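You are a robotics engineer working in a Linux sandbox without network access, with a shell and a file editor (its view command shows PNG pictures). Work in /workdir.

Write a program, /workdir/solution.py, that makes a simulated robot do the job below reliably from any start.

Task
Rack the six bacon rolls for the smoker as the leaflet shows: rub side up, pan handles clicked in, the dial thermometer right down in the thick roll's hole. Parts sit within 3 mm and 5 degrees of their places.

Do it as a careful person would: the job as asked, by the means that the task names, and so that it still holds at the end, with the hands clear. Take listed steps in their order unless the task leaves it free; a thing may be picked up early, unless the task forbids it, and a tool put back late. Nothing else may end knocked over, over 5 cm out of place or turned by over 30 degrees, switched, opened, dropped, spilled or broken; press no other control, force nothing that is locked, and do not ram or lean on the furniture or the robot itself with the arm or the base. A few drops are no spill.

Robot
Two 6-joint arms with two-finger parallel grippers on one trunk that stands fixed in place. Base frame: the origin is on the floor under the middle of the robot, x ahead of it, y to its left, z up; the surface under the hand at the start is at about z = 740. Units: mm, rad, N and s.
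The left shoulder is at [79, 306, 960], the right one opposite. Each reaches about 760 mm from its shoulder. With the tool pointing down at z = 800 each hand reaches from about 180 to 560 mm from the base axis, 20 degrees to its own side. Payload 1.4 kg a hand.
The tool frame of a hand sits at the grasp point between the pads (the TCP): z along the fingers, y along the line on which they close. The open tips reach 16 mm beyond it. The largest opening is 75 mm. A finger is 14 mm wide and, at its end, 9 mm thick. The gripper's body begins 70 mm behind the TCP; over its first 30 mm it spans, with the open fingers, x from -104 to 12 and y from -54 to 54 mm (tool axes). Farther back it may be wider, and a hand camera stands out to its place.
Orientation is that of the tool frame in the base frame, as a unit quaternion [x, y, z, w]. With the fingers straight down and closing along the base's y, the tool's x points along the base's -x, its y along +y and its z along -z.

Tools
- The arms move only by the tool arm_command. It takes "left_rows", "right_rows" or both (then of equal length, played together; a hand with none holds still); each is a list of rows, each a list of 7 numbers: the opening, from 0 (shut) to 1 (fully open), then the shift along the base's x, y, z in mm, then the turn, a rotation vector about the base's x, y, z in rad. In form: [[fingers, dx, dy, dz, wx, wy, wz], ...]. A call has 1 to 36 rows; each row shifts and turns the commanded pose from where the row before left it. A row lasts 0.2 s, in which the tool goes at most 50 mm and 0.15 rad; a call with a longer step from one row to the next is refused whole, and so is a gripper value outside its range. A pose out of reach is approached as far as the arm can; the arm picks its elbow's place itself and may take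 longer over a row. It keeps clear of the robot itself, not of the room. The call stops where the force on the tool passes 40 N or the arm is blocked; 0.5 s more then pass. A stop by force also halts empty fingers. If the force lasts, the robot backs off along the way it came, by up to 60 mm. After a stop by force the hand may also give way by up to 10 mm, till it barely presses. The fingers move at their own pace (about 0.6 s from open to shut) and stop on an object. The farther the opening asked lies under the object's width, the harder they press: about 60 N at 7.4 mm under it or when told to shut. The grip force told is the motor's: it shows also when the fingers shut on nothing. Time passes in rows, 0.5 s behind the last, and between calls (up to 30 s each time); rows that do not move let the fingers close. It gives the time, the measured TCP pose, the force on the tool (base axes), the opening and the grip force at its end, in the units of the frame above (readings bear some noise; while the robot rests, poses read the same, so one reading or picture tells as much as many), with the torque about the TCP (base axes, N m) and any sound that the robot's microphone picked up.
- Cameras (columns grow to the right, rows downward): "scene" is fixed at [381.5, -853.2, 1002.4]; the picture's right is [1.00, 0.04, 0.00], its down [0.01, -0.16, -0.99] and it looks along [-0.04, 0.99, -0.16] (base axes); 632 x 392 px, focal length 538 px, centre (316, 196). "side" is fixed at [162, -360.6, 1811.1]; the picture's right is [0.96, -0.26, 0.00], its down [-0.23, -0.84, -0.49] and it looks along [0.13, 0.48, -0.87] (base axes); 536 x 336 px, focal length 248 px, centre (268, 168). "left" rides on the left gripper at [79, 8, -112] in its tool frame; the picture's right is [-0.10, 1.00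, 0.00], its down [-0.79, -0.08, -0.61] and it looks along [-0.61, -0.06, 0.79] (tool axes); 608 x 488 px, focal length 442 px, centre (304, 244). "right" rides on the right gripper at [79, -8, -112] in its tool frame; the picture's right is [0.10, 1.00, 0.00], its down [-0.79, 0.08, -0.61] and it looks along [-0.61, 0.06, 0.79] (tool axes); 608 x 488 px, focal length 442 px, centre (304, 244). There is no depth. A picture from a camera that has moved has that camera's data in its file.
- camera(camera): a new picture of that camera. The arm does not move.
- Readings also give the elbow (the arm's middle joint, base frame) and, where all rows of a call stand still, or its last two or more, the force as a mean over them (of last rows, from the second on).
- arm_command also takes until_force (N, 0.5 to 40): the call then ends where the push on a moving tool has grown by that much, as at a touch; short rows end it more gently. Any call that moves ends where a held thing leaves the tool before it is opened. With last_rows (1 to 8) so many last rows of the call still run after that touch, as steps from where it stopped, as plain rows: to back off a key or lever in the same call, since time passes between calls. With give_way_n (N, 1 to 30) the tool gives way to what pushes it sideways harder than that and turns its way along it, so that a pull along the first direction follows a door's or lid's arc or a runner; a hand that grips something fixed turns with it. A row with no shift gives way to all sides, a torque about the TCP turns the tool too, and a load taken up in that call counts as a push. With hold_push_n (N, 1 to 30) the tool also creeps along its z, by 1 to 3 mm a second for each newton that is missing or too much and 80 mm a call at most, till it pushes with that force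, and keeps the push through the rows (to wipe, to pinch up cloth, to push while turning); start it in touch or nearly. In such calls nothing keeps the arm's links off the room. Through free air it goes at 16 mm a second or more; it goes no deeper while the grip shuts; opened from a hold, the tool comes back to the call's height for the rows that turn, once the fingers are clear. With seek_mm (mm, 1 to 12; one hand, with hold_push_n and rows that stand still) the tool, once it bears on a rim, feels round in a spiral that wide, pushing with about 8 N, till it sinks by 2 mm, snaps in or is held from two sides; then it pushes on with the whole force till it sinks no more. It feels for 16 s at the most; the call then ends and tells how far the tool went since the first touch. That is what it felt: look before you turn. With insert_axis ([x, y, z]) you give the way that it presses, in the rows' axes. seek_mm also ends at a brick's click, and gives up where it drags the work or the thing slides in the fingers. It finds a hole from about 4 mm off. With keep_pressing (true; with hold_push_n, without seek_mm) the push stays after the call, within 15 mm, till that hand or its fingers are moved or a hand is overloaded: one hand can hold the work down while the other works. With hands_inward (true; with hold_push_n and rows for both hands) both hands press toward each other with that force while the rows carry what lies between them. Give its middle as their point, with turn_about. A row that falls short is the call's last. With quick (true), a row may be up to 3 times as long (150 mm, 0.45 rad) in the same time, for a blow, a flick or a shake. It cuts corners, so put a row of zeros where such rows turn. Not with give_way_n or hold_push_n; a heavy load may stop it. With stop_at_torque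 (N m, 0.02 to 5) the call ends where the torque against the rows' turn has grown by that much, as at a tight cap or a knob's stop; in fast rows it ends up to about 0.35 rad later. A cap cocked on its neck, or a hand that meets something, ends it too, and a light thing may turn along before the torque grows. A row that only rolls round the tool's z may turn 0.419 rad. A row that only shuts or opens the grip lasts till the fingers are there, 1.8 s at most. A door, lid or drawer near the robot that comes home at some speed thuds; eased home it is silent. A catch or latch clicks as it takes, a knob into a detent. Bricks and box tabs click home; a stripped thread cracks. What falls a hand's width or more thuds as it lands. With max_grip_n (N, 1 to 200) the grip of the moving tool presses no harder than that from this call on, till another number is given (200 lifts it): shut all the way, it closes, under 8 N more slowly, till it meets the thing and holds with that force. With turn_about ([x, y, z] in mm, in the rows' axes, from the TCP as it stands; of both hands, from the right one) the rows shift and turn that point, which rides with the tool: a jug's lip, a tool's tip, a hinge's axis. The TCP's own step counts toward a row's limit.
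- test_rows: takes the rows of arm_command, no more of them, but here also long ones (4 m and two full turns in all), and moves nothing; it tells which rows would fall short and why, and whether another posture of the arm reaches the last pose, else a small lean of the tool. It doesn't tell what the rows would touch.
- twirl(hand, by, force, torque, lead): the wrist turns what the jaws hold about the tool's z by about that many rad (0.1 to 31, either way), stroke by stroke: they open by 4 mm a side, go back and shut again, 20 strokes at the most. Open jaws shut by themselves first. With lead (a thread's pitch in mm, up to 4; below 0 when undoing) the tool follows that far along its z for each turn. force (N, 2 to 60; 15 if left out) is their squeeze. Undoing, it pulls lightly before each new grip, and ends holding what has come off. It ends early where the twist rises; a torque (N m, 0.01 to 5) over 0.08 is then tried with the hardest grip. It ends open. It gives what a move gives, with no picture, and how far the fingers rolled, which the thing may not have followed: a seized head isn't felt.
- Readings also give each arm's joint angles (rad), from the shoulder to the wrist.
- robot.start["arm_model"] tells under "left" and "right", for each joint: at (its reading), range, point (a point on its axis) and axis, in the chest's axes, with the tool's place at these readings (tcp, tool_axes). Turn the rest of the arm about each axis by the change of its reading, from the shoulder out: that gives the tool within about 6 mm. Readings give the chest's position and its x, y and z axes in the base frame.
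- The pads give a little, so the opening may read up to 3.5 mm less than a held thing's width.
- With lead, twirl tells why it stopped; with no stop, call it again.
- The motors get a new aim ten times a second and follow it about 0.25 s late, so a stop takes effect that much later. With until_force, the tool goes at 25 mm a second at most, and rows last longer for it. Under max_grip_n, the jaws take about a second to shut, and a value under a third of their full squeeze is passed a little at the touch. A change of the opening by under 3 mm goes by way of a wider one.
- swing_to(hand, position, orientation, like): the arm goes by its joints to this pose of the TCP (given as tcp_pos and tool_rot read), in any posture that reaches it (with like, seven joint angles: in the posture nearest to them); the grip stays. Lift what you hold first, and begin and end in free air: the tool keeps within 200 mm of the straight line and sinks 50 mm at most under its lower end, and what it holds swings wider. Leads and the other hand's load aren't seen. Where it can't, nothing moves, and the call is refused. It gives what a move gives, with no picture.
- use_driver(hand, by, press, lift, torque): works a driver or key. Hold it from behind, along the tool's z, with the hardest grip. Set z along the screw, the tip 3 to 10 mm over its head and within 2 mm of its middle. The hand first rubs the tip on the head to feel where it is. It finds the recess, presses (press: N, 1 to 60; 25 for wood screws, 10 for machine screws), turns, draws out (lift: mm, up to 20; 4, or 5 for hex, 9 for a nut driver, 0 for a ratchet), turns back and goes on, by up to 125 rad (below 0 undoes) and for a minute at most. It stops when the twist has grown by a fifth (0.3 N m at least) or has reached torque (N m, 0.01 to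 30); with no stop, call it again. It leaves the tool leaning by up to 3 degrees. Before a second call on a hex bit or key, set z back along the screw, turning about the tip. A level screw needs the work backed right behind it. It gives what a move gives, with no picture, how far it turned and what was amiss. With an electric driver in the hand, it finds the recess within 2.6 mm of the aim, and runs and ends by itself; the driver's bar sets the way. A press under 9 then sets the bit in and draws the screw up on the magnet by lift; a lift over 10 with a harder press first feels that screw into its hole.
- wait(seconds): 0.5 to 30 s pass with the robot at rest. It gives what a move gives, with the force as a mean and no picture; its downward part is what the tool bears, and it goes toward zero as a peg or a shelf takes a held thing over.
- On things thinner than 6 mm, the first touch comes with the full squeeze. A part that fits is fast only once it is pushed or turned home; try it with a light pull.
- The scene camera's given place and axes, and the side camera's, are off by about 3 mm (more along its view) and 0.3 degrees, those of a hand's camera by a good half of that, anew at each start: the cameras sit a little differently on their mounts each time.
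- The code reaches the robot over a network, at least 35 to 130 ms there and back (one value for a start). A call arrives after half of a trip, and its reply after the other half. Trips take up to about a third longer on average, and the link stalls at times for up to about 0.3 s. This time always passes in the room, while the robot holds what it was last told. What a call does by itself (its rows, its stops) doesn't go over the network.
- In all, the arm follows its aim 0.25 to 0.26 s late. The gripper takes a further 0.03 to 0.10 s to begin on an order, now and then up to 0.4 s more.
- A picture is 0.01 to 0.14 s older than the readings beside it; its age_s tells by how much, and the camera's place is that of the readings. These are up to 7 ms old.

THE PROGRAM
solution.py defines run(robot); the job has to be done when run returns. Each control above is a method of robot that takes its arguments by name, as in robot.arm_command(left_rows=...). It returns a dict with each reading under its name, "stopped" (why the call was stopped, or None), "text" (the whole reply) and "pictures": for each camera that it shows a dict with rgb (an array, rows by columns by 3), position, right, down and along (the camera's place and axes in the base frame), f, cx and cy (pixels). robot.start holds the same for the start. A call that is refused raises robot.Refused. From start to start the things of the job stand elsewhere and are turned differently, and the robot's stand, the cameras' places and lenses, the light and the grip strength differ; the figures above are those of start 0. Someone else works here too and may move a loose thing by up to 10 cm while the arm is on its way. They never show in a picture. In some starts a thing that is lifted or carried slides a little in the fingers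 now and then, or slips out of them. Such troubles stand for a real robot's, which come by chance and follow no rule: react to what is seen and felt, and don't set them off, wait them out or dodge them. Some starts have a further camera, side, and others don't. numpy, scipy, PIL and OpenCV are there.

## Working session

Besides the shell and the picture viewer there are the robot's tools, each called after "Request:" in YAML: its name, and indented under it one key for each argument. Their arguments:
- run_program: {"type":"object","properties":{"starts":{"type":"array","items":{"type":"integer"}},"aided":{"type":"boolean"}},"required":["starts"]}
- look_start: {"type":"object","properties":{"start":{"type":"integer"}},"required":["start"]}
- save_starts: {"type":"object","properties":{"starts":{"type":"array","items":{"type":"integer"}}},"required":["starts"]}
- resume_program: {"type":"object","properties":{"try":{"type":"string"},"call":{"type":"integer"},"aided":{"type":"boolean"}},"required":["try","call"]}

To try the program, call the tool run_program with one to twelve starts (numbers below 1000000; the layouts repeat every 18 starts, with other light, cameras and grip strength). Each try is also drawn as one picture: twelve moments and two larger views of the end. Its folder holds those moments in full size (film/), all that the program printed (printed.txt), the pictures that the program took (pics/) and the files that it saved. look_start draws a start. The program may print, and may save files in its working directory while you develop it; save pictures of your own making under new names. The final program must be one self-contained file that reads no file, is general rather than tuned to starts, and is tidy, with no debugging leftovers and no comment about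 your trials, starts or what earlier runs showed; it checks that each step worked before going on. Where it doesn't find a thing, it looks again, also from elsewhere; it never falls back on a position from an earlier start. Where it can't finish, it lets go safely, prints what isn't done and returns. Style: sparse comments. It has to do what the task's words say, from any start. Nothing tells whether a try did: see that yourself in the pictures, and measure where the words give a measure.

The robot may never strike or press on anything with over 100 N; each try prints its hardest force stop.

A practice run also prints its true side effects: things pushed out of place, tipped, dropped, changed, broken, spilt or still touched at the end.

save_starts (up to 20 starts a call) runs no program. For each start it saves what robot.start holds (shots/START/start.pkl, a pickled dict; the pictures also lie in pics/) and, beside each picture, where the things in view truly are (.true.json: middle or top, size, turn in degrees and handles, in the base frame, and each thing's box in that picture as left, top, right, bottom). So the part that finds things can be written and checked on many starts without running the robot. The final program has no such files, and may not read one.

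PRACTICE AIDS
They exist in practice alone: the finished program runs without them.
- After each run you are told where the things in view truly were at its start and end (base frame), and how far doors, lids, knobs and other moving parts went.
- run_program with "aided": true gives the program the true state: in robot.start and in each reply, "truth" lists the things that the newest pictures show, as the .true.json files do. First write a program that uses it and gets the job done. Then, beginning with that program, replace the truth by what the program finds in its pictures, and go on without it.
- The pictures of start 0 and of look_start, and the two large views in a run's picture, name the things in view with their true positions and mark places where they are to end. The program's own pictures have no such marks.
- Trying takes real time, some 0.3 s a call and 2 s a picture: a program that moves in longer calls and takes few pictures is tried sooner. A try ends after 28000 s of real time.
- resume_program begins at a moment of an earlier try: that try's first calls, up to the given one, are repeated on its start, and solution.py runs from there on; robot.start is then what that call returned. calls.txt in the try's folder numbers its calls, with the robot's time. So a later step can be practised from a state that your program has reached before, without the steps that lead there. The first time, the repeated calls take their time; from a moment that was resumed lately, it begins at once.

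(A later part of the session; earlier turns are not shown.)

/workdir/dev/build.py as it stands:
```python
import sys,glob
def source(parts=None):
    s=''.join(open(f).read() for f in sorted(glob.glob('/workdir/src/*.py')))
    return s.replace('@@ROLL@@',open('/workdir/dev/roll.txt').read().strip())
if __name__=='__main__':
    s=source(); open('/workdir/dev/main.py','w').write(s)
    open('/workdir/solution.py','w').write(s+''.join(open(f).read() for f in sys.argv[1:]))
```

```bash
cd /workdir && cp -r src tmp/src_032 && cat src/c_vision.py
```

```text
# ---------------------------------------------------------------- matching shapes to a picture

def sample(image, uv):
    uv = np.ascontiguousarray(uv, np.float32)
    flat = uv.reshape(len(uv), -1, 2)
    out = cv2.remap(image, flat, None, cv2.INTER_LINEAR, borderMode=cv2.BORDER_REPLICATE)
    return out.reshape(uv.shape[:-1] + image.shape[2:])


class Lens:
    """A hand camera's projection and the part of its picture that the gripper hides."""

    def __init__(self, data, hand, opening):
        self.hand, self.opening, self.f = hand, opening, data["f"]
        self.centre = np.array([data["cx"], data["cy"]]) - .5
        blind, layers = np.zeros(data["rgb"].shape[:2], np.uint8), []
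        for part in (grid((-104, 12), (-62, 62), (-67, -100)), finger(opening, 1, 3),
                     finger(opening, -1, 3)):
            uv = self.project(apply(inv(CAMERA[hand]), part))
            cv2.fillConvexPoly(blind, cv2.convexHull(uv.astype(np.int32)), 1)
            wide = cv2.dilate(blind, np.ones((13, 13)))
            wide[[0, -1]] = wide[:, [0, -1]] = 1
            layers.append(cv2.distanceTransform(1 - wide, cv2.DIST_L2, 3))
        self.room = np.dstack([layers[2], layers[0]])

    def project(self, X):
        return X[..., :2] / np.maximum(X[..., 2:], 1) * self.f + self.centre

    def room_at(self, uv, X):
        """Pixels to the nearest blind part; the fingers do not hide what is before them."""
        x, y, z = np.moveaxis(apply(CAMERA[self.hand], X), -1, 0)
        before = (z < 25) & ((x > 11) | (x > -12) & (abs(y) < self.opening / 2 + 3))
        return np.where(before, *np.moveaxis(sample(self.room, uv), -1, 0)[::-1])

    def shows(self, X, margin=3):
        return (self.room_at(self.project(X), X) > margin) & (X[..., 2] > 30)

    def flow(self, M, points):
        """How the points' pixels move with a small twist of the thing."""
        X = apply(M, points)
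        d = (M[:2, :3] - (X[:, :2] / X[:, 2:])[..., None] * M[2, :3]) * self.f / X[:, 2:, None]
        return np.concatenate([d, np.cross(points[:, None], d)], 2)


class Picture(Lens):
    def __init__(self, data, hand, opening):
        super().__init__(data, hand, opening)
        rgb = data["rgb"].astype(np.float32)
        grey = rgb[-60:, 150:-150].mean((0, 1))
        r, g, b = np.moveaxis(rgb * (grey.mean() / grey) * (62 / grey.mean()) ** .7, 2, 0)
        light = (r + g + b) / 3 + 12
        # Channels: brightness, orange against blue, red against green.
        self.colour = np.dstack([40 * np.log(light / 74), 90 * (r - b) / light,
                                 45 * (r + b - 2 * g) / light])
        self.blurred = {}

    def chroma(self, pixels):
        level = round(2 * np.log2(max(pixels, .7)))
        if level not in self.blurred:
            self.blurred[level] = cv2.GaussianBlur(self.colour[..., 1:], (0, 0), 2 ** (level / 2))
        return self.blurred[level]

    def likeness(self, colour):
        """From -1 to 1 for each pixel, 0 where it does not tell."""
        light, orange, red = np.moveaxis(cv2.GaussianBlur(self.colour, (0, 0), 1), 2, 0)
        meat = np.maximum(ramp(orange, 55, 70), ramp(red, 5, 11) * ramp(orange, 15, 30))
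        if colour == "steel":
            tint = cv2.morphologyEx(abs(orange), cv2.MORPH_BLACKHAT, np.ones((15, 15)))
            like = cv2.dilate(ramp(tint, 8, 22), np.ones((5, 5)))
        else:
            like = {"blue": ramp(-orange, 5, 25), "meat": meat, "streaks": meat,
                    "red": ramp(red, 20, 30) * ramp(orange, 65, 85),
                    "grey": ramp(-abs(orange - 4), -21, -12) * ramp(-abs(light - 4), -28, -20),
                    "white": np.maximum(ramp(light, 15, 28) * ramp(-abs(orange - 5), -25, -15),
                                        meat / 2),
                    "wood": ramp(light, 8, 20) * ramp(orange, 15, 40) * (1 - meat)}[colour]
        return ((2 * like - 1) * (self.room[..., 0] > 0)).astype(np.float32)


def hidden(X, frames, halves):
    """Whether boxes (camera in each box's frame, half sizes) stand in front of points."""
    out, limit = np.zeros(len(X), bool), 1 - 3 / norm(X)
    middles = inv(frames)[:, :3, 3]
    along = (middles @ X.T / (X * X).sum(1)).clip(0, 1)
    aside = (middles ** 2).sum(1)[:, None] - along * (2 * middles @ X.T - along * (X * X).sum(1))
    for k in np.flatnonzero(aside.min(1, initial=np.inf) < (halves ** 2).sum(1)):
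        rays = frames[k, :3, :3] @ X.T + 1e-9
        a, b = ((s * halves[k] - frames[k, :3, 3])[:, None] / rays for s in (-1, 1))
        near, far = np.minimum(a, b).max(0), np.maximum(a, b).min(0)
        out |= (near < far) & (near > 0) & (near < limit)
    return out


def outline(picture, skin, M):
    """Edges where a smooth thing's surface turns out of sight."""
    X = apply(M, skin[:, :3])
    uv = picture.project(X)
    uv -= uv.mean(0)
    axes, _, _ = np.linalg.svd(uv.T @ uv)
    flat = uv @ axes
    flat /= flat.std(0)
    sector = np.floor(np.arctan2(flat[:, 0], flat[:, 1]) * 24 / np.pi)
    order = np.lexsort((-norm(flat), sector))
    pick = order[np.unique(sector[order], return_index=True)[1]]
    sight = unit(X[pick]) @ M[:3, :3]
    tangent = np.cross(skin[pick, 3:6], sight)
    return edge_rows(skin[pick, :3], unit(tangent))[norm(tangent) > .9]


class View:
    """What the picture holds around a shape's edges and skin, for a pose in the camera."""

    def __init__(self, picture, shape, M, blockers, reach):
        self.picture, self.reach, self.scale = picture, reach, picture.f / norm(M[:3, 3])
        edges, eye, others = shape.edges, inv(M)[:3, 3], blockers
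        if shape.skin is not None:
            edges = np.vstack([edges, outline(picture, shape.skin, M)])
        elif shape.solid:
            own = inv(M @ pose(p=shape.boxes[:, :3])), np.maximum(shape.boxes[:, 3:6] - 1.5, .1)
            blockers = [np.concatenate(pair) for pair in zip(blockers, own)]

        def in_sight(points, margin):
            X = apply(M, points)
            return picture.shows(X, margin) & ~hidden(X, *blockers)

        sight = unit(eye - edges[:, :3])
        a, b = (sight * edges[:, 6:9]).sum(1), (sight * edges[:, 9:12]).sum(1)
        facing = np.where(edges[:, 16] > 0, a * b < 0,
                          (np.maximum(a, b) > .08) | ~edges[:, 6:9].any(1))
        along = (sight * edges[:, 3:6]).sum(1, keepdims=True)
        facing &= abs(along[:, 0]) < .99
        front = edges[:, :3] + 1.3 * edges[:, 15:16] * unit(sight - along * edges[:, 3:6])
        self.edges = edges[facing & in_sight(front, 3 + edges[:, 15] * self.scale)]
        self.share = len(self.edges) / max(facing.sum(), 1)
        self.telltales = edges[:, 17].any() * max(edges[facing, 17].sum(), 10)
        self.skin, self.plain = None, []
        if shape.plain is not None:
            X = apply(M, shape.plain)
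            self.plain = picture.project(X[picture.shows(X) & ~hidden(X, *others)])
            # Seen edge-on, a dial is no more than two lines.
            self.telltales /= max(ramp(abs(unit(eye)[2]), .15, .45), .01)
        if shape.skin is not None:
            slant = (unit(eye - shape.skin[:, :3]) * shape.skin[:, 3:6]).sum(1)
            keep = (slant > .35) & in_sight(shape.skin[:, :3], 2 * self.scale)
            self.share = keep.sum() / (slant > .35).sum()
            if keep.sum() < 30:
                self.edges = self.edges[:0]
            self.skin, self.slant = shape.skin[keep], slant[keep]
        self.empty = len(self.edges) < 8
        if not self.empty:
            self.read_edges(M)
            if self.skin is not None:
                self.skin_uv = picture.project(apply(M, self.skin[:, :3]))
                self.skin_flow = picture.flow(M, self.skin[:, :3])

    def read_edges(self, M):
        """Edge strength across each edge, at half-pixel offsets within reach."""
        picture, edges = self.picture, self.edges
        X = apply(M, edges[:, :3])
        uv, flow = picture.project(X), picture.flow(M, edges[:, :3])
        along = unit((flow[..., :3] @ edges[:, 3:6, None])[..., 0])
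        across = along[:, ::-1] * (1, -1)
        self.flow = (across[:, None] @ flow)[:, 0]
        outward = edges[:, 16] * (self.flow[:, :3] * (edges[:, 6:9] + edges[:, 9:12])).sum(1) > 0
        across[outward] *= -1
        self.flow[outward] *= -1
        ray = picture.project(X + edges[:, 15:16] * unit(np.cross(X, edges[:, 3:6] @ M[:3, :3].T)))
        half = abs(((ray - uv) * across).sum(1))
        span = int(self.reach + half.max() + 5)
        line_uv = uv[:, None] + np.arange(-span, span + .1, .5)[:, None] * across[:, None]
        colour = sum(sample(picture.colour, line_uv + k * along[:, None]) for k in (-1.5, 0, 1.5))
        slope = gaussian_filter1d(colour, 1.4, axis=1, order=1) * 2 / 3
        step, free = edges[:, None, 12:15], picture.room_at(line_uv, X[:, None]) > 0
        self.offsets = np.arange(-self.reach, self.reach + .1, .5)
        row, sides = np.arange(len(edges))[:, None] + 0 * self.offsets, []
        for side in (-1, 1):
            signed = np.where(edges[:, 15:16] > 0, side, -1) * (slope * step).sum(2)
            strength = np.where(step.any(2), np.maximum(signed, 0), norm(slope))
            sides.append(sample(np.float32(np.sqrt(strength * free + 1) - 1),
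                                np.dstack([2 * (self.offsets + side * half[:, None] + span), row])))
        self.strength = np.sqrt(sides[0] * sides[1])

    def best_twist(self, S):
        """Searches the twists that S allows, by rounds of random trials."""
        rng, L = np.random.default_rng(0), np.linalg.cholesky(S)
        J, rows = self.flow @ L, np.arange(len(self.flow))
        contrast = self.strength - gaussian_filter1d(self.strength, 16, axis=1)
        trials = rng.normal(size=(1500, 6)) * .9
        for width in (5, 3.5, 2.5, 1.5, 1):
            wide = gaussian_filter1d(maximum_filter1d(contrast, int(2 * width) + 1), width)
            wide[:, [0, -1]] = 0
            index = np.rint(2 * (trials @ J.T + self.reach)).astype(int)
            score = wide[rows, index.clip(0, wide.shape[1] - 1)].sum(1) - (trials ** 2).sum(1)
            if self.skin is not None:
                some = slice(None, None, 1 + len(self.skin) // 130)
                uv = np.tensordot(np.float32(trials), np.float32(self.skin_flow[some] @ L), (1, 2))
                uv += np.float32(self.skin_uv[some])
                got, known = sample(self.picture.chroma(2 * self.scale), uv), self.skin[some, 6:]
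                miss = sum(((got[..., c] - np.float32(known[:, c])) / noise) ** 2
                           for c, noise in enumerate((18, 6)))
                score += 200 * np.exp(-.5 * miss).mean(1)
            best = trials[np.argsort(-score)[:40]]
            step = np.linalg.cholesky(np.linalg.inv(4 * J.T @ J / len(J) / width ** 2
                                                    + 4 * np.eye(6)))
            trials = np.vstack([best, best.repeat(30, 0) + rng.normal(size=(1200, 6)) @ step.T])
        return L @ best[0]

    def equations(self, tolerance):
        """Normal equations for a twist towards the picture, and the match's quality."""
        s, rows = self.strength, np.arange(len(self.edges))
        peak = np.zeros_like(s)
        peak[:, 1:-1] = s[:, 1:-1] * (s[:, 1:-1] >= np.maximum(s[:, :-2], s[:, 2:]))
        k = (peak * np.exp(-.5 * (self.offsets / 1.5 / tolerance) ** 2)).argmax(1)
        k = k.clip(1, s.shape[1] - 2)
        a, b, c = s[rows, k - 1], peak[rows, k], s[rows, k + 1]
        miss = self.offsets[k] + np.clip(.25 * (a - c) / np.minimum(a - 2 * b + c, -1e-6), -.3, .3)
        noise = max(.6, (.1 if self.skin is None else .5) * self.scale)
        weight = ramp(b, .3, 1.8) / (1 + (miss / max(tolerance, 1.5 * noise)) ** 2) ** 2
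        J = self.flow * (weight / noise ** 2)[:, None]
        H, g = J.T @ self.flow, J.T @ miss
        fits = ramp(b, .3, 1.2) * np.exp(-.5 * (miss / 2 / noise) ** 2)
        quality = fits.mean()
        self.proof = fits @ self.edges[:, 17] / self.telltales if self.telltales else 1
        if len(self.plain):
            light, orange, _ = sample(self.picture.colour, self.plain).T
            quality *= ramp(np.mean(ramp(-abs(orange - 4), -28, -18) * ramp(light, -25, -15)), 0, .8)
        if self.skin is None:
            return H, g, quality
        image, likeness = self.picture.chroma(1.3 * self.scale), []
        seen = sample(image, self.skin_uv)
        slope = np.stack([sample(image, self.skin_uv + d) - sample(image, self.skin_uv - d)
                          for d in np.eye(2)], 2) / 2
        for channel, noise in enumerate((9, 2.5)):
            known, got = self.skin[:, 6 + channel], seen[:, channel]
            J = (slope[:, channel, None] @ self.skin_flow)[:, 0]
            miss = known - got
            weight = self.slant / (1 + ((miss - np.median(miss)) / 1.5 / noise) ** 2)
            # The light may shift and scale each colour.
            light = np.c_[np.ones(len(known)), known, self.skin[:, 3:6]]
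            both = np.c_[J, miss]
            both -= light @ np.linalg.solve(light.T * weight @ light + np.diag([0, 1e3, 5, 5, 5]),
                                            light.T * weight @ both)
            normal = both.T * weight @ both / noise ** 2 / 4
            H, g = H + normal[:6, :6], g + normal[:6, 6]
            likeness.append(1 - np.mean(np.minimum(miss ** 2, 3 * known.var() + 9 * noise ** 2))
                            / (2 * known.var() + 2 * noise ** 2))
        return H, g, .3 * quality + .7 * np.mean(likeness)


@dataclass
class Match:
    pose: np.ndarray            # in the camera
    covariance: np.ndarray
    quality: float
    share: float                # how much of the thing is in sight
    telling: bool = False       # its telltale part was found


def match(picture, shape, guess, S, blockers, least_share):
    """Fits a shape near a guess with covariance S; None if too little of it is in sight."""
    M, view = guess, View(picture, shape, guess, blockers, 6)
    if view.empty or view.share < least_share:
        return None
    blur = np.sqrt(np.percentile((view.flow @ S * view.flow).sum(1), 90))
    for part in (1, .6, .25) if blur > 15 else (1, .25):
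        if blur * part > 2 and not view.empty:
            view = View(picture, shape, M, blockers, int(min(3 * blur * part + 6, 60)))
            if not view.empty:
                M = M @ twist(view.best_twist(S * part ** 2))
    prior = np.linalg.inv(S)
    for tolerance in (4, 2.5, 1.5, 1.2, 1) + (1, 1) * (shape.skin is not None):
        view = View(picture, shape, M, blockers, 9)
        if view.empty:
            return None
        H, g, quality = view.equations(tolerance)
        if tolerance < 2 and quality < shape.good / 2:
            return Match(M, S, quality, view.share)
        last = M
        M = M @ twist(np.linalg.solve(H + prior, g - prior @ untwist(inv(guess) @ M)))
    R = np.linalg.inv(H + spread([1 / 40] * 3, [1 / .4] * 3))
    depth = last[:3, 3] @ last[:3, :3] * shape.blur[2]
    floor = spread([shape.blur[0]] * 3, [shape.blur[1]] * 3)
    floor[:3, :3] += np.outer(depth, depth)
    doubt = max(.85 / max(quality, .3), 1) ** 4 * max(.7 / view.share, 1)
    return Match(last @ twist(R @ g), R + doubt * floor, quality, view.share, view.proof > .45)


def wrong_roll(picture, shape, M, blockers):
    """Whether the picture shows a hole in a slim roll, or none in the thick one."""
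    X = apply(M, grid(*[np.arange(-6, 7, 1.5)] * 2, [shape.boxes[0, 5] - 1.5]))
    if unit(inv(M)[:3, 3])[2] < .4 or not all(picture.shows(X) & ~hidden(X, *blockers)):
        return False
    return (np.sort(sample(picture.colour, picture.project(X))[:, 0])[3] < -25) != (shape is THICK)


def scan(picture, camera, rest, taken, edge, number):
    """The likeliest spots of a thing that lies somewhere as in rest, outside the taken hulls."""
    marks = [(colour, weight, p) for colour, weight, points in rest.marks
             for p in apply(rest.pose, points)]
    radius = max(norm(p[:2]) for _, _, p in marks)
    cell = 3 if radius < 150 else 5
    pad = int(radius / cell) + 2
    floor = grid(np.arange(120, 800, 20), np.arange(-740, 760, 20), [TABLE])
    X = apply(inv(camera), floor)
    floor = floor[picture.shows(X) & (X[:, 2] < 700), :2]
    if not len(floor):
        return []
    corner = floor.min(0) - pad * cell
    size = (np.ptp(floor, axis=0) / cell).astype(int) + 2 * pad + 1
    likeness = {colour: picture.likeness(colour) for colour, _, _ in rest.marks}
    for image, hull in itertools.product(likeness.values(), taken):
        uv = picture.project(apply(inv(camera), hull)).clip(-2000, 2000)
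        cv2.fillConvexPoly(image, cv2.convexHull(uv.astype(np.int32)), -.3)
    K = np.array([[picture.f, 0, picture.centre[0]], [0, picture.f, picture.centre[1]], [0, 0, 1]])
    layers = {}
    for colour, z in {(colour, round(p[2] / 4)) for colour, _, p in marks}:
        plane = (inv(camera) @ shift(*corner, 4 * z))[:3, [1, 0, 3]] * (cell, cell, 1)
        layers[colour, z] = cv2.warpPerspective(cv2.GaussianBlur(likeness[colour], (0, 0), 1.5),
                                                K @ plane, size[::-1].tolist(),
                                                flags=cv2.INTER_LINEAR | cv2.WARP_INVERSE_MAP)
        if colour == "streaks":
            disc = cv2.getStructuringElement(cv2.MORPH_ELLIPSE, (9, 9))
            layers[colour, z] = cv2.morphologyEx(layers[colour, z], cv2.MORPH_CLOSE, disc)
    step = min(110 * cell / radius, 10)
    yaws = degrees(0, max(rest.period - step, 0), step)
    scores = np.zeros((len(yaws), size[0] - 2 * pad, size[1] - 2 * pad), np.float32)
    for score, R in zip(scores, rz(yaws)):
        for colour, weight, p in marks:
            i, j = np.rint(R[:2, :2] @ p[:2] / cell).astype(int) + pad
            score += weight * layers[colour, round(p[2] / 4)][i:i + len(score),
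                                                              j:j + score.shape[1]]
    best, which = scores.max(0) / sum(abs(m[1]) for m in marks), scores.argmax(0)
    xy = corner + cell * (pad + np.moveaxis(np.indices(best.shape), 0, -1))
    best[xy[..., 0] < edge] = 0
    found = []
    while len(found) < number and best.max() > .3:
        i = np.unravel_index(best.argmax(), best.shape)
        found.append(shift(*xy[i]) @ rz(yaws[which[i]]))
        best[norm(xy - xy[i]) < 35] = 0
    return found
```

```bash
cd /workdir && cat src/d_world.py
```

```text
# ---------------------------------------------------------------- what is known

# An arm's errors: joint offsets, joint sag, base shift, a part that changes with posture, and
# the camera's seat.
ARM_ERROR = np.hstack([[.05] * 6, 1e-4, [.015] * 4, 1e-4, [20] * 3, [.6] * 3, [.0025] * 3,
                       [1.8] * 3, [.004] * 3])
POSTURE_ERROR = np.arange(15, 21)
ARM_STATE = {"left": np.arange(27), "right": 27 + np.arange(27)}
SLIP = spread(2, .4, 2, .01, .06, .01)          # in the tool frame
CLOSING = spread(.6, 1.5, .6, .04, .015, .04)
SMOKER = np.array([(200, 900, 700, 400, 230, 260, 0)])


@dataclass(eq=False)
class Thing:
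    shape: Shape
    pose: np.ndarray            # in the base frame, or in the camera of the hand that holds it
    state: np.ndarray           # where its pose, and the bias of its matches, are in the filter
    bias_state: np.ndarray
    bias: np.ndarray = 0
    eye: np.ndarray = 0         # from where it was last seen, in its own frame
    holder: str = None
    width: float = 0            # of the fingers round it
    lost: bool = False
    doubts: int = 0             # looks since it was found lying oddly, till another view agrees


def turned(M):
    """Carries a covariance from a frame's parent axes into the frame's own."""
    return adjoint(pose(M[:3, :3].T))


class World:
    """A Kalman filter over both arms' errors and all things' poses."""

    def __init__(self):
        self.error = {hand: np.zeros(27) for hand in SIDE}
        self.P = spread(ARM_ERROR, ARM_ERROR)
        self.joints, self.things, self.slopes = {}, [], {}
        self.fences = [(TRUNK, np.eye(4)), (SMOKER, np.eye(4))]
        self.edge = 100                             # of the table, at the robot's side
        self.sore = {hand: [] for hand in SIDE}     # tool poses at which something went wrong

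    def all(self, *shapes):
        return [t for t in self.things if t.shape in shapes]

    def held(self, hand):
        return next((t for t in self.things if t.holder == hand), None)

    def fade(self, i, keep, sigma):
        self.P[i] *= keep
        self.P[:, i] *= keep
        self.P[i, i] += (1 - keep ** 2) * sigma ** 2

    def correct(self, step):
        for hand in SIDE:
            self.error[hand] += step[ARM_STATE[hand]]
        for thing in self.things:
            thing.pose = thing.pose @ twist(step[thing.state])
            thing.bias = thing.bias + step[thing.bias_state]

    def measure(self, model):
        """Takes in a measurement; model() gives its miss, slopes and covariance."""
        total = np.zeros(len(self.P))
        for _ in range(2):
            miss, J, R = model()
            K = np.linalg.solve(J @ self.P @ J.T + R, J @ self.P).T
            step = K @ (miss + J @ total) - total
            total += step
            self.correct(step)
        self.P -= K @ J @ self.P
        self.P = (self.P + self.P.T) / 2

    def surprise(self, miss, J, R):
        return miss @ np.linalg.solve(J @ self.P @ J.T + R, miss)

    # the arms

    def moved(self, hand, q):
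        if hand in self.joints:
            far, angle = gap(forward(hand, self.joints[hand]), forward(hand, q))
            keep = np.exp(-(far + 200 * angle) / 150)
            self.error[hand][POSTURE_ERROR] *= keep
            self.fade(ARM_STATE[hand][POSTURE_ERROR], keep, ARM_ERROR[POSTURE_ERROR])
        self.joints[hand] = q
        self.slopes.pop(hand, None)

    @staticmethod
    def levers(hand, q):
        heights = forward(hand, np.vstack([q, q + 1e-4 * np.eye(6)]))[:, 2, 3]
        return (heights[1:] - heights[0]) * 1e4 / 300

    def tool(self, hand, q=None, e=None):
        q = self.joints[hand] if q is None else q
        e = self.error[hand] if e is None else e
        true = q + e[..., :6] + e[..., 6:12] * self.levers(hand, q if q.ndim == 1 else q[0])
        return pose(p=e[..., 12:15]) @ forward(hand, true) @ twist(e[..., 15:21])

    def camera(self, hand, e=None):
        e = self.error[hand] if e is None else e
        return self.tool(hand, e=e) @ twist(e[..., 21:]) @ CAMERA[hand]

    def camera_slopes(self, hand):
        if hand not in self.slopes:
            nudged = self.camera(hand, self.error[hand] + 1e-5 * np.eye(27))
            self.slopes[hand] = untwist(inv(self.camera(hand)) @ nudged).T * 1e5
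        return self.slopes[hand]

    def sure_of(self, hand):
        """Whether pictures have told where this hand's camera points."""
        J, i = self.camera_slopes(hand)[3:], ARM_STATE[hand]
        return np.trace(J @ self.P[np.ix_(i, i)] @ J.T) < .07 ** 2

    def joints_for(self, hand, tool):
        """The readings at which the tool truly has this pose."""
        e = self.error[hand]
        true = backward(hand, pose(p=-e[12:15]) @ tool @ inv(twist(e[15:21])))
        q = true - e[:6]
        if q.ndim == 1:
            q = q - e[6:12] * self.levers(hand, np.maximum(q, JOINT_LOW))
        q[..., 2] = np.minimum(q[..., 2], true[..., 2] + .12)
        return q

    # the things

    def where(self, thing):
        return self.camera(thing.holder) @ thing.pose if thing.holder else thing.pose

    def in_tool(self, thing):
        return inv(self.tool(thing.holder)) @ self.where(thing)

    def in_camera(self, thing, hand):
        """The thing's pose in a camera, and how that changes with the filter's state."""
        M = inv(self.camera(hand)) @ self.where(thing)
        J = np.zeros((6, len(self.P)))
        J[:, thing.state] = np.eye(6)
        J[:, ARM_STATE[hand]] -= adjoint(inv(M)) @ self.camera_slopes(hand)
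        if thing.holder:
            J[:, ARM_STATE[thing.holder]] += (adjoint(inv(thing.pose))
                                              @ self.camera_slopes(thing.holder))
        return M, J

    def add(self, shape):
        self.things.append(Thing(shape, np.eye(4), *(len(self.P) + np.arange(12).reshape(2, 6))))
        self.P = np.pad(self.P, (0, 12))
        return self.things[-1]

    def reset(self, thing, M, covariance):
        self.fade(thing.state, 0, 0)
        self.fade(thing.bias_state, 0, 1)
        thing.pose, thing.bias, thing.lost = M, np.zeros(6), False
        self.loosen(thing, covariance)

    def reframe(self, thing, M):
        """Puts a thing's frame at M in its present frame."""
        F = np.eye(len(self.P))
        F[np.ix_(thing.state, thing.state)] = adjoint(inv(M))
        thing.pose, self.P = thing.pose @ M, F @ self.P @ F.T

    def loosen(self, thing, covariance):
        self.P[np.ix_(thing.state, thing.state)] += covariance

    def slack(self, thing, size):
        """Covariance for having slipped in the fingers, or having been pushed."""
        if thing.holder:
            A = adjoint(inv(self.in_tool(thing)))
            return A @ SLIP @ A.T * size ** 2
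        if thing.shape.grasps is None:
            return spread(2, 2, .01, 1e-4, 1e-4, .015) * size ** 2
        return spread(2, 2, 1, .08 if thing.shape in ROLLS else .04, .02, .03) * size ** 2

    def hand_over(self, thing, hand):
        """From now on the thing rides with this hand, or with None stays where it is."""
        arm, F = hand or thing.holder, np.eye(len(self.P))
        M = inv(self.camera(arm)) @ self.where(thing)
        F[np.ix_(thing.state, ARM_STATE[arm])] = ((-1 if hand else 1) * adjoint(inv(M))
                                                  @ self.camera_slopes(arm))
        self.P = F @ self.P @ F.T
        thing.pose, thing.holder = M if hand else self.where(thing), hand

    def compare(self, thing, hand, found):
        """A match's miss, slopes and noise. Most of its error lasts while the view does."""
        M, J = self.in_camera(thing, hand)
        size = np.repeat([1, 50], 3)
        values, axes = np.linalg.eigh(found.covariance * np.outer(size, size))
        J[:, thing.bias_state] = L = axes * np.sqrt(2 * values) @ axes.T / size[:, None]
        return untwist(inv(M) @ found.pose) - L @ thing.bias, J, found.covariance / 2

    def update(self, thing, hand, found):
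        self.measure(lambda: self.compare(thing, hand, found))

    def new_view(self, thing, M):
        eye = inv(M)[:3, 3]
        keep = np.exp(-2 * norm(eye - thing.eye) / norm(eye))
        thing.eye, thing.bias = eye, keep * thing.bias
        self.fade(thing.bias_state, keep, 1)

    def rests(self, thing, anchor, height):
        """Takes in that a thing rests at this height in the anchor's frame, if that can be so."""
        def model():
            hand = thing.holder or "left"
            (A, JA), (B, JB) = self.in_camera(anchor, hand), self.in_camera(thing, hand)
            M = inv(A) @ B
            J = M[2, :3] @ (JB - adjoint(inv(M)) @ JA)[:3]
            return np.array([height - M[2, 3]]), J[None], spread(.4)

        if self.surprise(*model()) < 12:
            self.measure(model)

    # pictures

    def blockers(self, hand, skip, *more):
        bodies = [(t.shape.boxes, self.where(t)) for t in self.things
                  if t.shape.solid and not t.lost and t not in skip] + [(TRUNK, np.eye(4)), *more]
        frames = np.vstack([inv(M @ pose(p=boxes[:, :3])) for boxes, M in bodies])
        return frames @ self.camera(hand), np.vstack([boxes[:, 3:6] for boxes, _ in bodies])

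    def refind(self, picture, thing):
        """Matches a thing ever farther from its pose. Rates it: 0 not in sight, over 1 there."""
        hand, shape, rating, best = picture.hand, thing.shape, 0, None
        M, J = self.in_camera(thing, hand)
        S, blockers = J @ self.P @ J.T + spread([.4] * 3, [.004] * 3), self.blockers(hand, [thing])
        for size in (0, 1, 3):
            slack = self.slack(thing, size)
            found = match(picture, shape, M, S + slack, blockers, .3 if size else shape.glimpse)
            if found is None:
                break
            miss, slopes, noise = self.compare(thing, hand, found)
            worth = max(found.quality - .025 * size / found.share, .01) / shape.good
            if self.surprise(miss, slopes, noise + slack) > 20:
                worth = min(worth, .7)
            if (worth > 1 or found.share > .5) and worth > rating + .06 * (rating > 1):
                rating, best = worth, (slack, found)
            if worth > 1.2 or worth > 1 and found.share < .5:
                break
        if rating > 1:
            self.loosen(thing, best[0])
            self.update(thing, hand, best[1])
            thing.doubts *= not best[1].telling
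        return rating

    def track(self, picture):
        """Matches the known things. Gives for each one that the picture tells of if it was there."""
        ratings = {}
        for thing in self.things:
            M = self.in_camera(thing, picture.hand)[0]
            if not thing.lost and picture.shows(apply(M, thing.shape.hull)).any():
                self.loosen(thing, self.slack(thing, .03))
                self.new_view(thing, M)
                ratings[thing] = self.refind(picture, thing)
        seen = {t: bool(r > 1) for t, r in ratings.items() if r and not .72 < r <= 1}
        for thing in seen:
            if ratings[thing] < .65 and not thing.holder:
                thing.lost = any(seen.values())
        return seen

    def discover(self, picture, shapes, seen, thorough):
        """Searches a picture for things of these shapes, besides those seen in it."""
        hand, shape, sure = picture.hand, shapes[0], self.sure_of(picture.hand)

        def known():
            return [t for t in self.all(*shapes) if seen.get(t, sure and not t.lost)]

        def missing():
            return sum(s.count for s in shapes) - len(known())

        for k, rest in enumerate(shape.rests if thorough else shape.rests[:1]):
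            if not missing():
                return
            taken = [apply(self.where(t), t.shape.hull) for t in known()]
            hits = scan(picture, self.camera(hand), rest, taken, self.edge, missing() + 5)
            hits = [hit for hit in self.hints(shape) + hits
                    if self.clearance((hit[:3, 3] + (0, 0, TABLE + 30))[None, None], *self.things) > 0]
            for hit in hits[:missing() + 2 + len(self.hints(shape))]:
                best = missing() and self.examine(picture, shapes, k, hit)
                if best and not any(self.in_line(t, hand, best[3]) for t in known()):
                    thing = self.adopt(hand, seen, *best)
                    if thing:
                        seen[thing] = True
                        thing.doubts = max(thing.doubts, int(k > 0 or best[1][2, 2] < .9))

    def hints(self, shape):
        """Where a board would be if the things that stand upright were in its blocks."""
        if shape is RACK_BOARD:
            spots = [chain(t.pose, QUARTERS[1::2], pose(p=-HANDLE_BLOCKS)) for t in self.all(HANDLE)]
        elif shape is MEAT_BOARD:
            spots = [chain(pose(p=t.pose[:3, 3]), QUARTERS, shift(*-BLOCK))
                     for t in self.all(THERMOMETER)]
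        else:
            return []
        return [shift(*M[:2, 3]) @ rz(np.arctan2(M[1, 0], M[0, 0]))
                for group in spots[:1] for M in group]

    def overlap(self, thing, M):
        return norm(self.where(thing)[:3, 3] - M[:3, 3]) < 30

    def in_line(self, thing, hand, found):
        sight = unit(found.pose[:3, 3])
        return norm(np.cross(self.in_camera(thing, hand)[0][:3, 3], sight)) < 25

    def floats(self, thing):
        return self.clearance(apply(thing.pose, thing.shape.hull)[None], thing)[0] > 16

    def examine(self, picture, shapes, k, spot):
        """The best match among the shapes and their variants at a spot on the table."""
        hand, best, least = picture.hand, None, .42 if shapes[0].grasps is None else .6
        arm = self.P[np.ix_(ARM_STATE[hand], ARM_STATE[hand])]
        near = [t for t in self.all(*shapes) if self.overlap(t, spot @ shapes[0].rests[k].pose)]
        block = MEAT_BOARD.boxes[1:], spot @ shift(*-BLOCK[:2], TABLE)
        blockers = self.blockers(hand, near, *[block] * (shapes[0] is THERMOMETER and not k))
        for n, variant in enumerate(shapes[0].rests[k].variants):
            for shape in shapes:
                rest, sigma = shape.rests[k].pose, shape.rests[k].sigma
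                M = spot @ rest @ variant
                A = turned(rest @ variant)
                guess = inv(self.camera(hand)) @ M
                J = adjoint(inv(guess)) @ self.camera_slopes(hand)
                S = J @ arm @ J.T
                # The search has already told where in the picture it is.
                across = np.c_[guess[:2, :3], np.zeros((2, 3))] @ S
                S -= across.T @ np.linalg.solve(across[:, :3] @ guess[:2, :3].T + np.eye(2), across)
                found = match(picture, shape, guess, S + A @ spread(sigma) @ A.T, blockers,
                              least - (.25 if n and shape is RACK else .1))
                if (found and found.quality > (best[3].quality if best else shape.good + .07)
                        and (shape is RACK or found.share > least)
                        and not (shape in ROLLS and wrong_roll(picture, shape, found.pose, blockers))):
                    free = spread(np.add(sigma, (40, 40, 0, 0, 0, .4)))
                    best = shape, M, A @ free @ A.T, found
            if n % 2 and best and best[3].quality > best[0].good + .18:
                break
        return best if best and best[3].share > least and best[3].telling else None

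    def adopt(self, hand, seen, shape, M, covariance, found):
        others = sorted((t for t in self.all(shape) if not seen.get(t) and not t.holder),
                        key=lambda t: norm(t.pose[:3, 3] - M[:3, 3]))
        for thing, twin in itertools.product(others, HEADINGS[:1 + shape.two_way]):
            A = adjoint(twin)
            alike = Match(found.pose @ twin, A @ found.covariance @ A.T, found.quality, found.share)
            if not thing.lost and self.surprise(*self.compare(thing, hand, alike)) < 40:
                self.update(thing, hand, alike)
                return thing
        thing = next((t for t in others if t.lost or self.overlap(t, M)), None)
        if thing is None and len(self.all(shape)) < shape.count:
            thing = self.add(shape)
        if thing:
            self.reset(thing, M, covariance)
            self.update(thing, hand, found)
        return thing

    # room

    def clearance(self, points, *skip):
        """For each set of points, how far it keeps from everything (up to 30 mm)."""
        least = np.minimum(points[..., 2].min(-1) - TABLE, 30)
        bodies = [(t.shape.boxes, t.pose) for t in self.things
                  if not (t.holder or t.lost or t in skip)]
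        which = np.repeat(np.arange(len(points)), points.shape[1])
        points = points.reshape(-1, 3)
        for boxes, M in bodies + self.fences:
            local = apply(inv(M), points)
            near = np.all((local > (boxes[:, :3] - boxes[:, 3:6]).min(0) - 30)
                          & (local < (boxes[:, :3] + boxes[:, 3:6]).max(0) + 30), 1)
            np.minimum.at(least, which[near], box_distance(local[near], boxes))
        return least
```

```bash
cd /workdir && head -c 5000 runs/032_start105/notes.txt; cat dev/replay.py
```

```text
 #4 l 0.6s pan 0.93/0.7*
 #6 l 0.1s pan 0.94/0.5
 #8 l 0.1s pan 0.92/0.5
 #10 l 4.5s thick 0.83/1.0** (-5.2,8.0,-5.4;-1,1), slim0 0.90/0.8** (-8.7,2.3,-1.5;-0,2), slim1 0.90/1.0* (-9.4,1.3,-1.6;0,2), slim2 0.88/1.0* (-10.0,1.2,-0.3;1,2), slim3 0.86/0.8* (-9.0,4.1,-1.5;-0,1), meatB 0.97/0.6* (-10.1,2.1,0.1;0,0)
 #12 l 1.3s pan 0.83/0.5, slim0 0.90/0.9 (0.9,2.0,-0.9;0,1), slim1 0.89/1.0 (0.3,1.0,-1.3;0,2), slim2 0.90/1.0 (-0.4,1.3,-0.9;0,3), slim3 0.84/1.0 (0.7,2.6,-0.7;-1,1), meatB 0.97/0.6 (-0.3,1.6,0.2;0,0), slim4 0.90/1.0* (1.1,1.2,-3.6;0,1)
 #14 l 0.5s pan 0.87/0.3, thick 0.83/1.0 (-0.3,1.8,1.3;-0,1), slim0 0.91/1.0 (-0.0,1.5,-0.0;-0,1), slim1 0.92/1.0, meatB 0.99/0.4 (-0.5,1.6,0.2;0,0)
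 #16 l 9.4s pan 0.77/0.3, thick 0.75/0.3 (0.2,1.9,0.9;-0,1), slim0 0.87/0.9 (0.6,1.5,-0.5;0,0), slim1 0.84/0.8, slim2 0.75/0.8, slim3 0.74/0.7** (0.9,2.1,-0.5;-1,1), meatB 0.94/0.4 (-0.2,1.5,0.3;0,0), slim4 0.76/0.5
 #18 l 7.8s thick 0.81/1.0 (0.4,1.7,0.9;-0,0), slim3 0.81/0.9 (0.6,1.9,-0.1;-1,0), meatB 0.99/0.2 (-0.2,1.5,0.2;0,0)
 #20 l 7.5s pan 0.79/0.2, thick 0.83/0.9 (0.3,1.4,0.7;-0,0), slim0 0.87/0.9, slim1 0.87/0.8, meatB 0.99/0.4
 #22 l 9.4s pan 0.83/0.3, slim0 0.87/1.0, slim2 0.87/0.9, meatB 1.00/0.2, slim4 0.89/1.0
 #24 l 8.2s pan 0.98/0.0, thick 0.84/0.8 (0.5,1.4,1.0;-0,0), slim0 0.83/0.3, slim1 0.87/0.9, slim2 0.89/1.0, slim3 0.83/0.7 (0.8,1.8,0.2;-1,1), slim4 0.89/0.5
 #26 l 11.6s pan 0.87/0.3, slim4 0.68/0.2
 #28 l 6.8s pan 0.99/0.1, thick 0.82/0.3, slim0 0.81/0.6, slim1 0.78/0.3, meatB 0.92/0.5
 #30 l 8.1s pan 0.96/0.3
 #32 l 9.5s thick 0.88/0.5
 #35 r 1.1s 
 #37 r 8.9s 
 #40 l 9.1s pan 0.67/0.1, thick 0.84/0.5, slim0 0.87/1.0, slim1 0.86/1.0, slim2 0.83/0.2, slim3 0.76/1.0 (0.9,1.4,0.3;-1,0), meatB 0.99/0.4
 #43 r 5.8s 
 #46 l 9.7s pan 0.92/0.4, slim0 0.81/0.4, slim1 0.86/0.7, slim2 0.86/1.0, slim3 0.84/1.0 (0.9,1.3,0.3;-1,0), meatB 0.86/0.5, slim4 0.88/1.0
 #49 r 6.7s 
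 #52 l 8.8s 
 #55 r 5.5s 
 #57 r 9.3s 
 #60 l 8.1s pan 0.88/0.9, slim0 0.79/0.3, slim2 0.89/0.7, meatB 0.87/0.3, slim4 0.90/1.0
 #62 l 5.9s thick 0.83/0.9, meatB 0.99/0.2
 #64 l 9.3s 
 #66 l 1.0s 
 #69 r 5.3s 
 #72 l 11.0s pan 0.84/0.2, slim0 0.92/1.0, slim1 0.89/1.0, slim2 0.89/1.0, slim3 0.74/0.5 (0.9,1.6,0.0;-1,0), meatB 1.00/0.3, slim4 0.90/1.0
 #75 r 6.4s 
 #78 l 10.9s 
 #81 r 11.9s 
 #84 l 11.5s pan 0.82/0.8
 #86 l 14.5s pan 0.89/0.4, slim0 0.74/1.0**, slim1 0.74/1.0**, meatB 0.98/0.5, slim4 0.63/0.5
 #89 r 6.8s 
 #92 l 8.4s 
 #94 l 3.4s pan 0.99/0.1
 #96 l 9.3s pan 0.90/0.3
BACK_OFF 
import sys,pickle,glob,os,time; sys.path.insert(0,'/workdir/dev')
import build; open(f'/workdir/tmp/_m{os.getpid()}','w').write(build.source()); os.replace(f'/workdir/tmp/_m{os.getpid()}','/workdir/dev/main.py')
import main; from main import *
from util import mont,draw,vecd
np.set_printoptions(precision=2,suppress=True,linewidth=200)
SH={s.name:s for s in (PAN,RACK_BOARD,MEAT_BOARD,RACK,HANDLE,THERMOMETER,SLIM,THICK)}
NAMES = {'pan': 'blue drip pan', 'rack': 'wire cradle rack', 'slim roll': 'slim bacon roll', 'thick roll': 'thick bacon roll', 'thermometer': 'dial meat thermometer', 'handle': 'red pan handle', 'rack board': 'rack board', 'meat board': 'white meat board'}
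MID = {'pan': 15, 'rack': 13.5, 'thermometer': -40.5, 'handle': -31, 'rack board': 18, 'meat board': 40}
def rundir(r): return glob.glob(f'/workdir/runs/{r}*')[0]
def load(r):
    d=rundir(r); L=pickle.load(open(d+'/log.pkl','rb'))
    for s,f in zip(L['sees'],sorted(f for f in glob.glob(d+'/pics/*.png') if '/000_' not in f)): s['file']=f
    return L
def restore(s):
    if 'extra' not in s:
        n=len(s['things']); i=np.r_[np.arange(54),(54+12*np.arange(n)[:,None]+np.arange(6)).ravel()]; P=np.eye(54+12*n); P[np.ix_(i,i)]=s['P']; s=dict(s,P=P,extra=[(np.zeros(6),0,0)]*n)
    w=World(); w.error={h:e.copy() for h,e in s['error'].items()}; w.P=s['P'].astype(float); w.joints=dict(s['joints']); w.fences=list(s['fences'])
    w.things=[Thing(SH[n],M.copy(),*(54+12*i+np.arange(12).reshape(2,6)),*s['extra'][i][:2],holder=h,lost=l) for i,(n,M,h,l) in enumerate(s['things'])]; return w
def data(s): return dict(s['data'],rgb=np.ascontiguousarray(cv2.imread(s['file'])[...,::-1]))
def pic(s): return Picture(data(s),s['hand'],s['width'])
def readq(s):
    d=s['data']; u,_,v=np.linalg.svd(np.c_[d['right'],d['down'],d['along']]); return backward(s['hand'],pose(u@v,d['position'])@inv(s.get('mount',CAMERA[s['hand']])))
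NOB=(np.zeros((0,4,4)),np.zeros((0,3)))
def paint(im,p,shape,M,blockers=NOB,col=(0,255,0),sc=1):
    v=View(p,shape,M,blockers,6)
    if v.empty: return
    X=apply(M,v.edges[:,:3]); uv=p.project(X); al=unit(p.project(apply(M,v.edges[:,:3]+v.edges[:,3:6]*.1))-uv); n=al[:,::-1]*(1,-1); w=v.edges[:,15]*p.f/X[:,2]
    for k in range(len(uv)):
        for s in ((-1,1) if w[k]>0 else (0,)): draw(im,np.array([uv[k]+s*w[k]*n[k]+u*al[k]*1.5 for u in (-1,1)]),col,sc)
def overlay(s,w=None,sc=1):
    w=w or restore(s['post']); p=pic(s); im=cv2.imread(s['file']); im=cv2.resize(im,None,fx=sc,fy=sc,interpolation=cv2.INTER_CUBIC)
    for t in w.things:
        M=w.in_camera(t,s['hand'])[0]
        if not t.lost and p.shows(apply(M,t.shape.hull)).any(): paint(im,p,t.shape,M,w.blockers(s['hand'],[t]),(0,255,255) if t.holder else (0,255,0),sc)
    return im
def byn(L,n): return next(s for s in L['sees'] if s['n']==n)
if __name__=='__main__':
    ims=[];lab=[];sc=float(os.environ.get('SC',.8)); raw=os.environ.get('RAW')
    for a in sys.argv[1:]:
        r,ns=a.split(':'); L=load(r)
        for n in ns.split(','): s=byn(L,int(n)); ims.append(cv2.imread(s['file'])[:410] if raw else overlay(s)[:410]); lab.append(r+':'+n)
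    mont(ims,min(len(ims),int(os.environ.get('C',3))),sc=sc,labels=lab)
```

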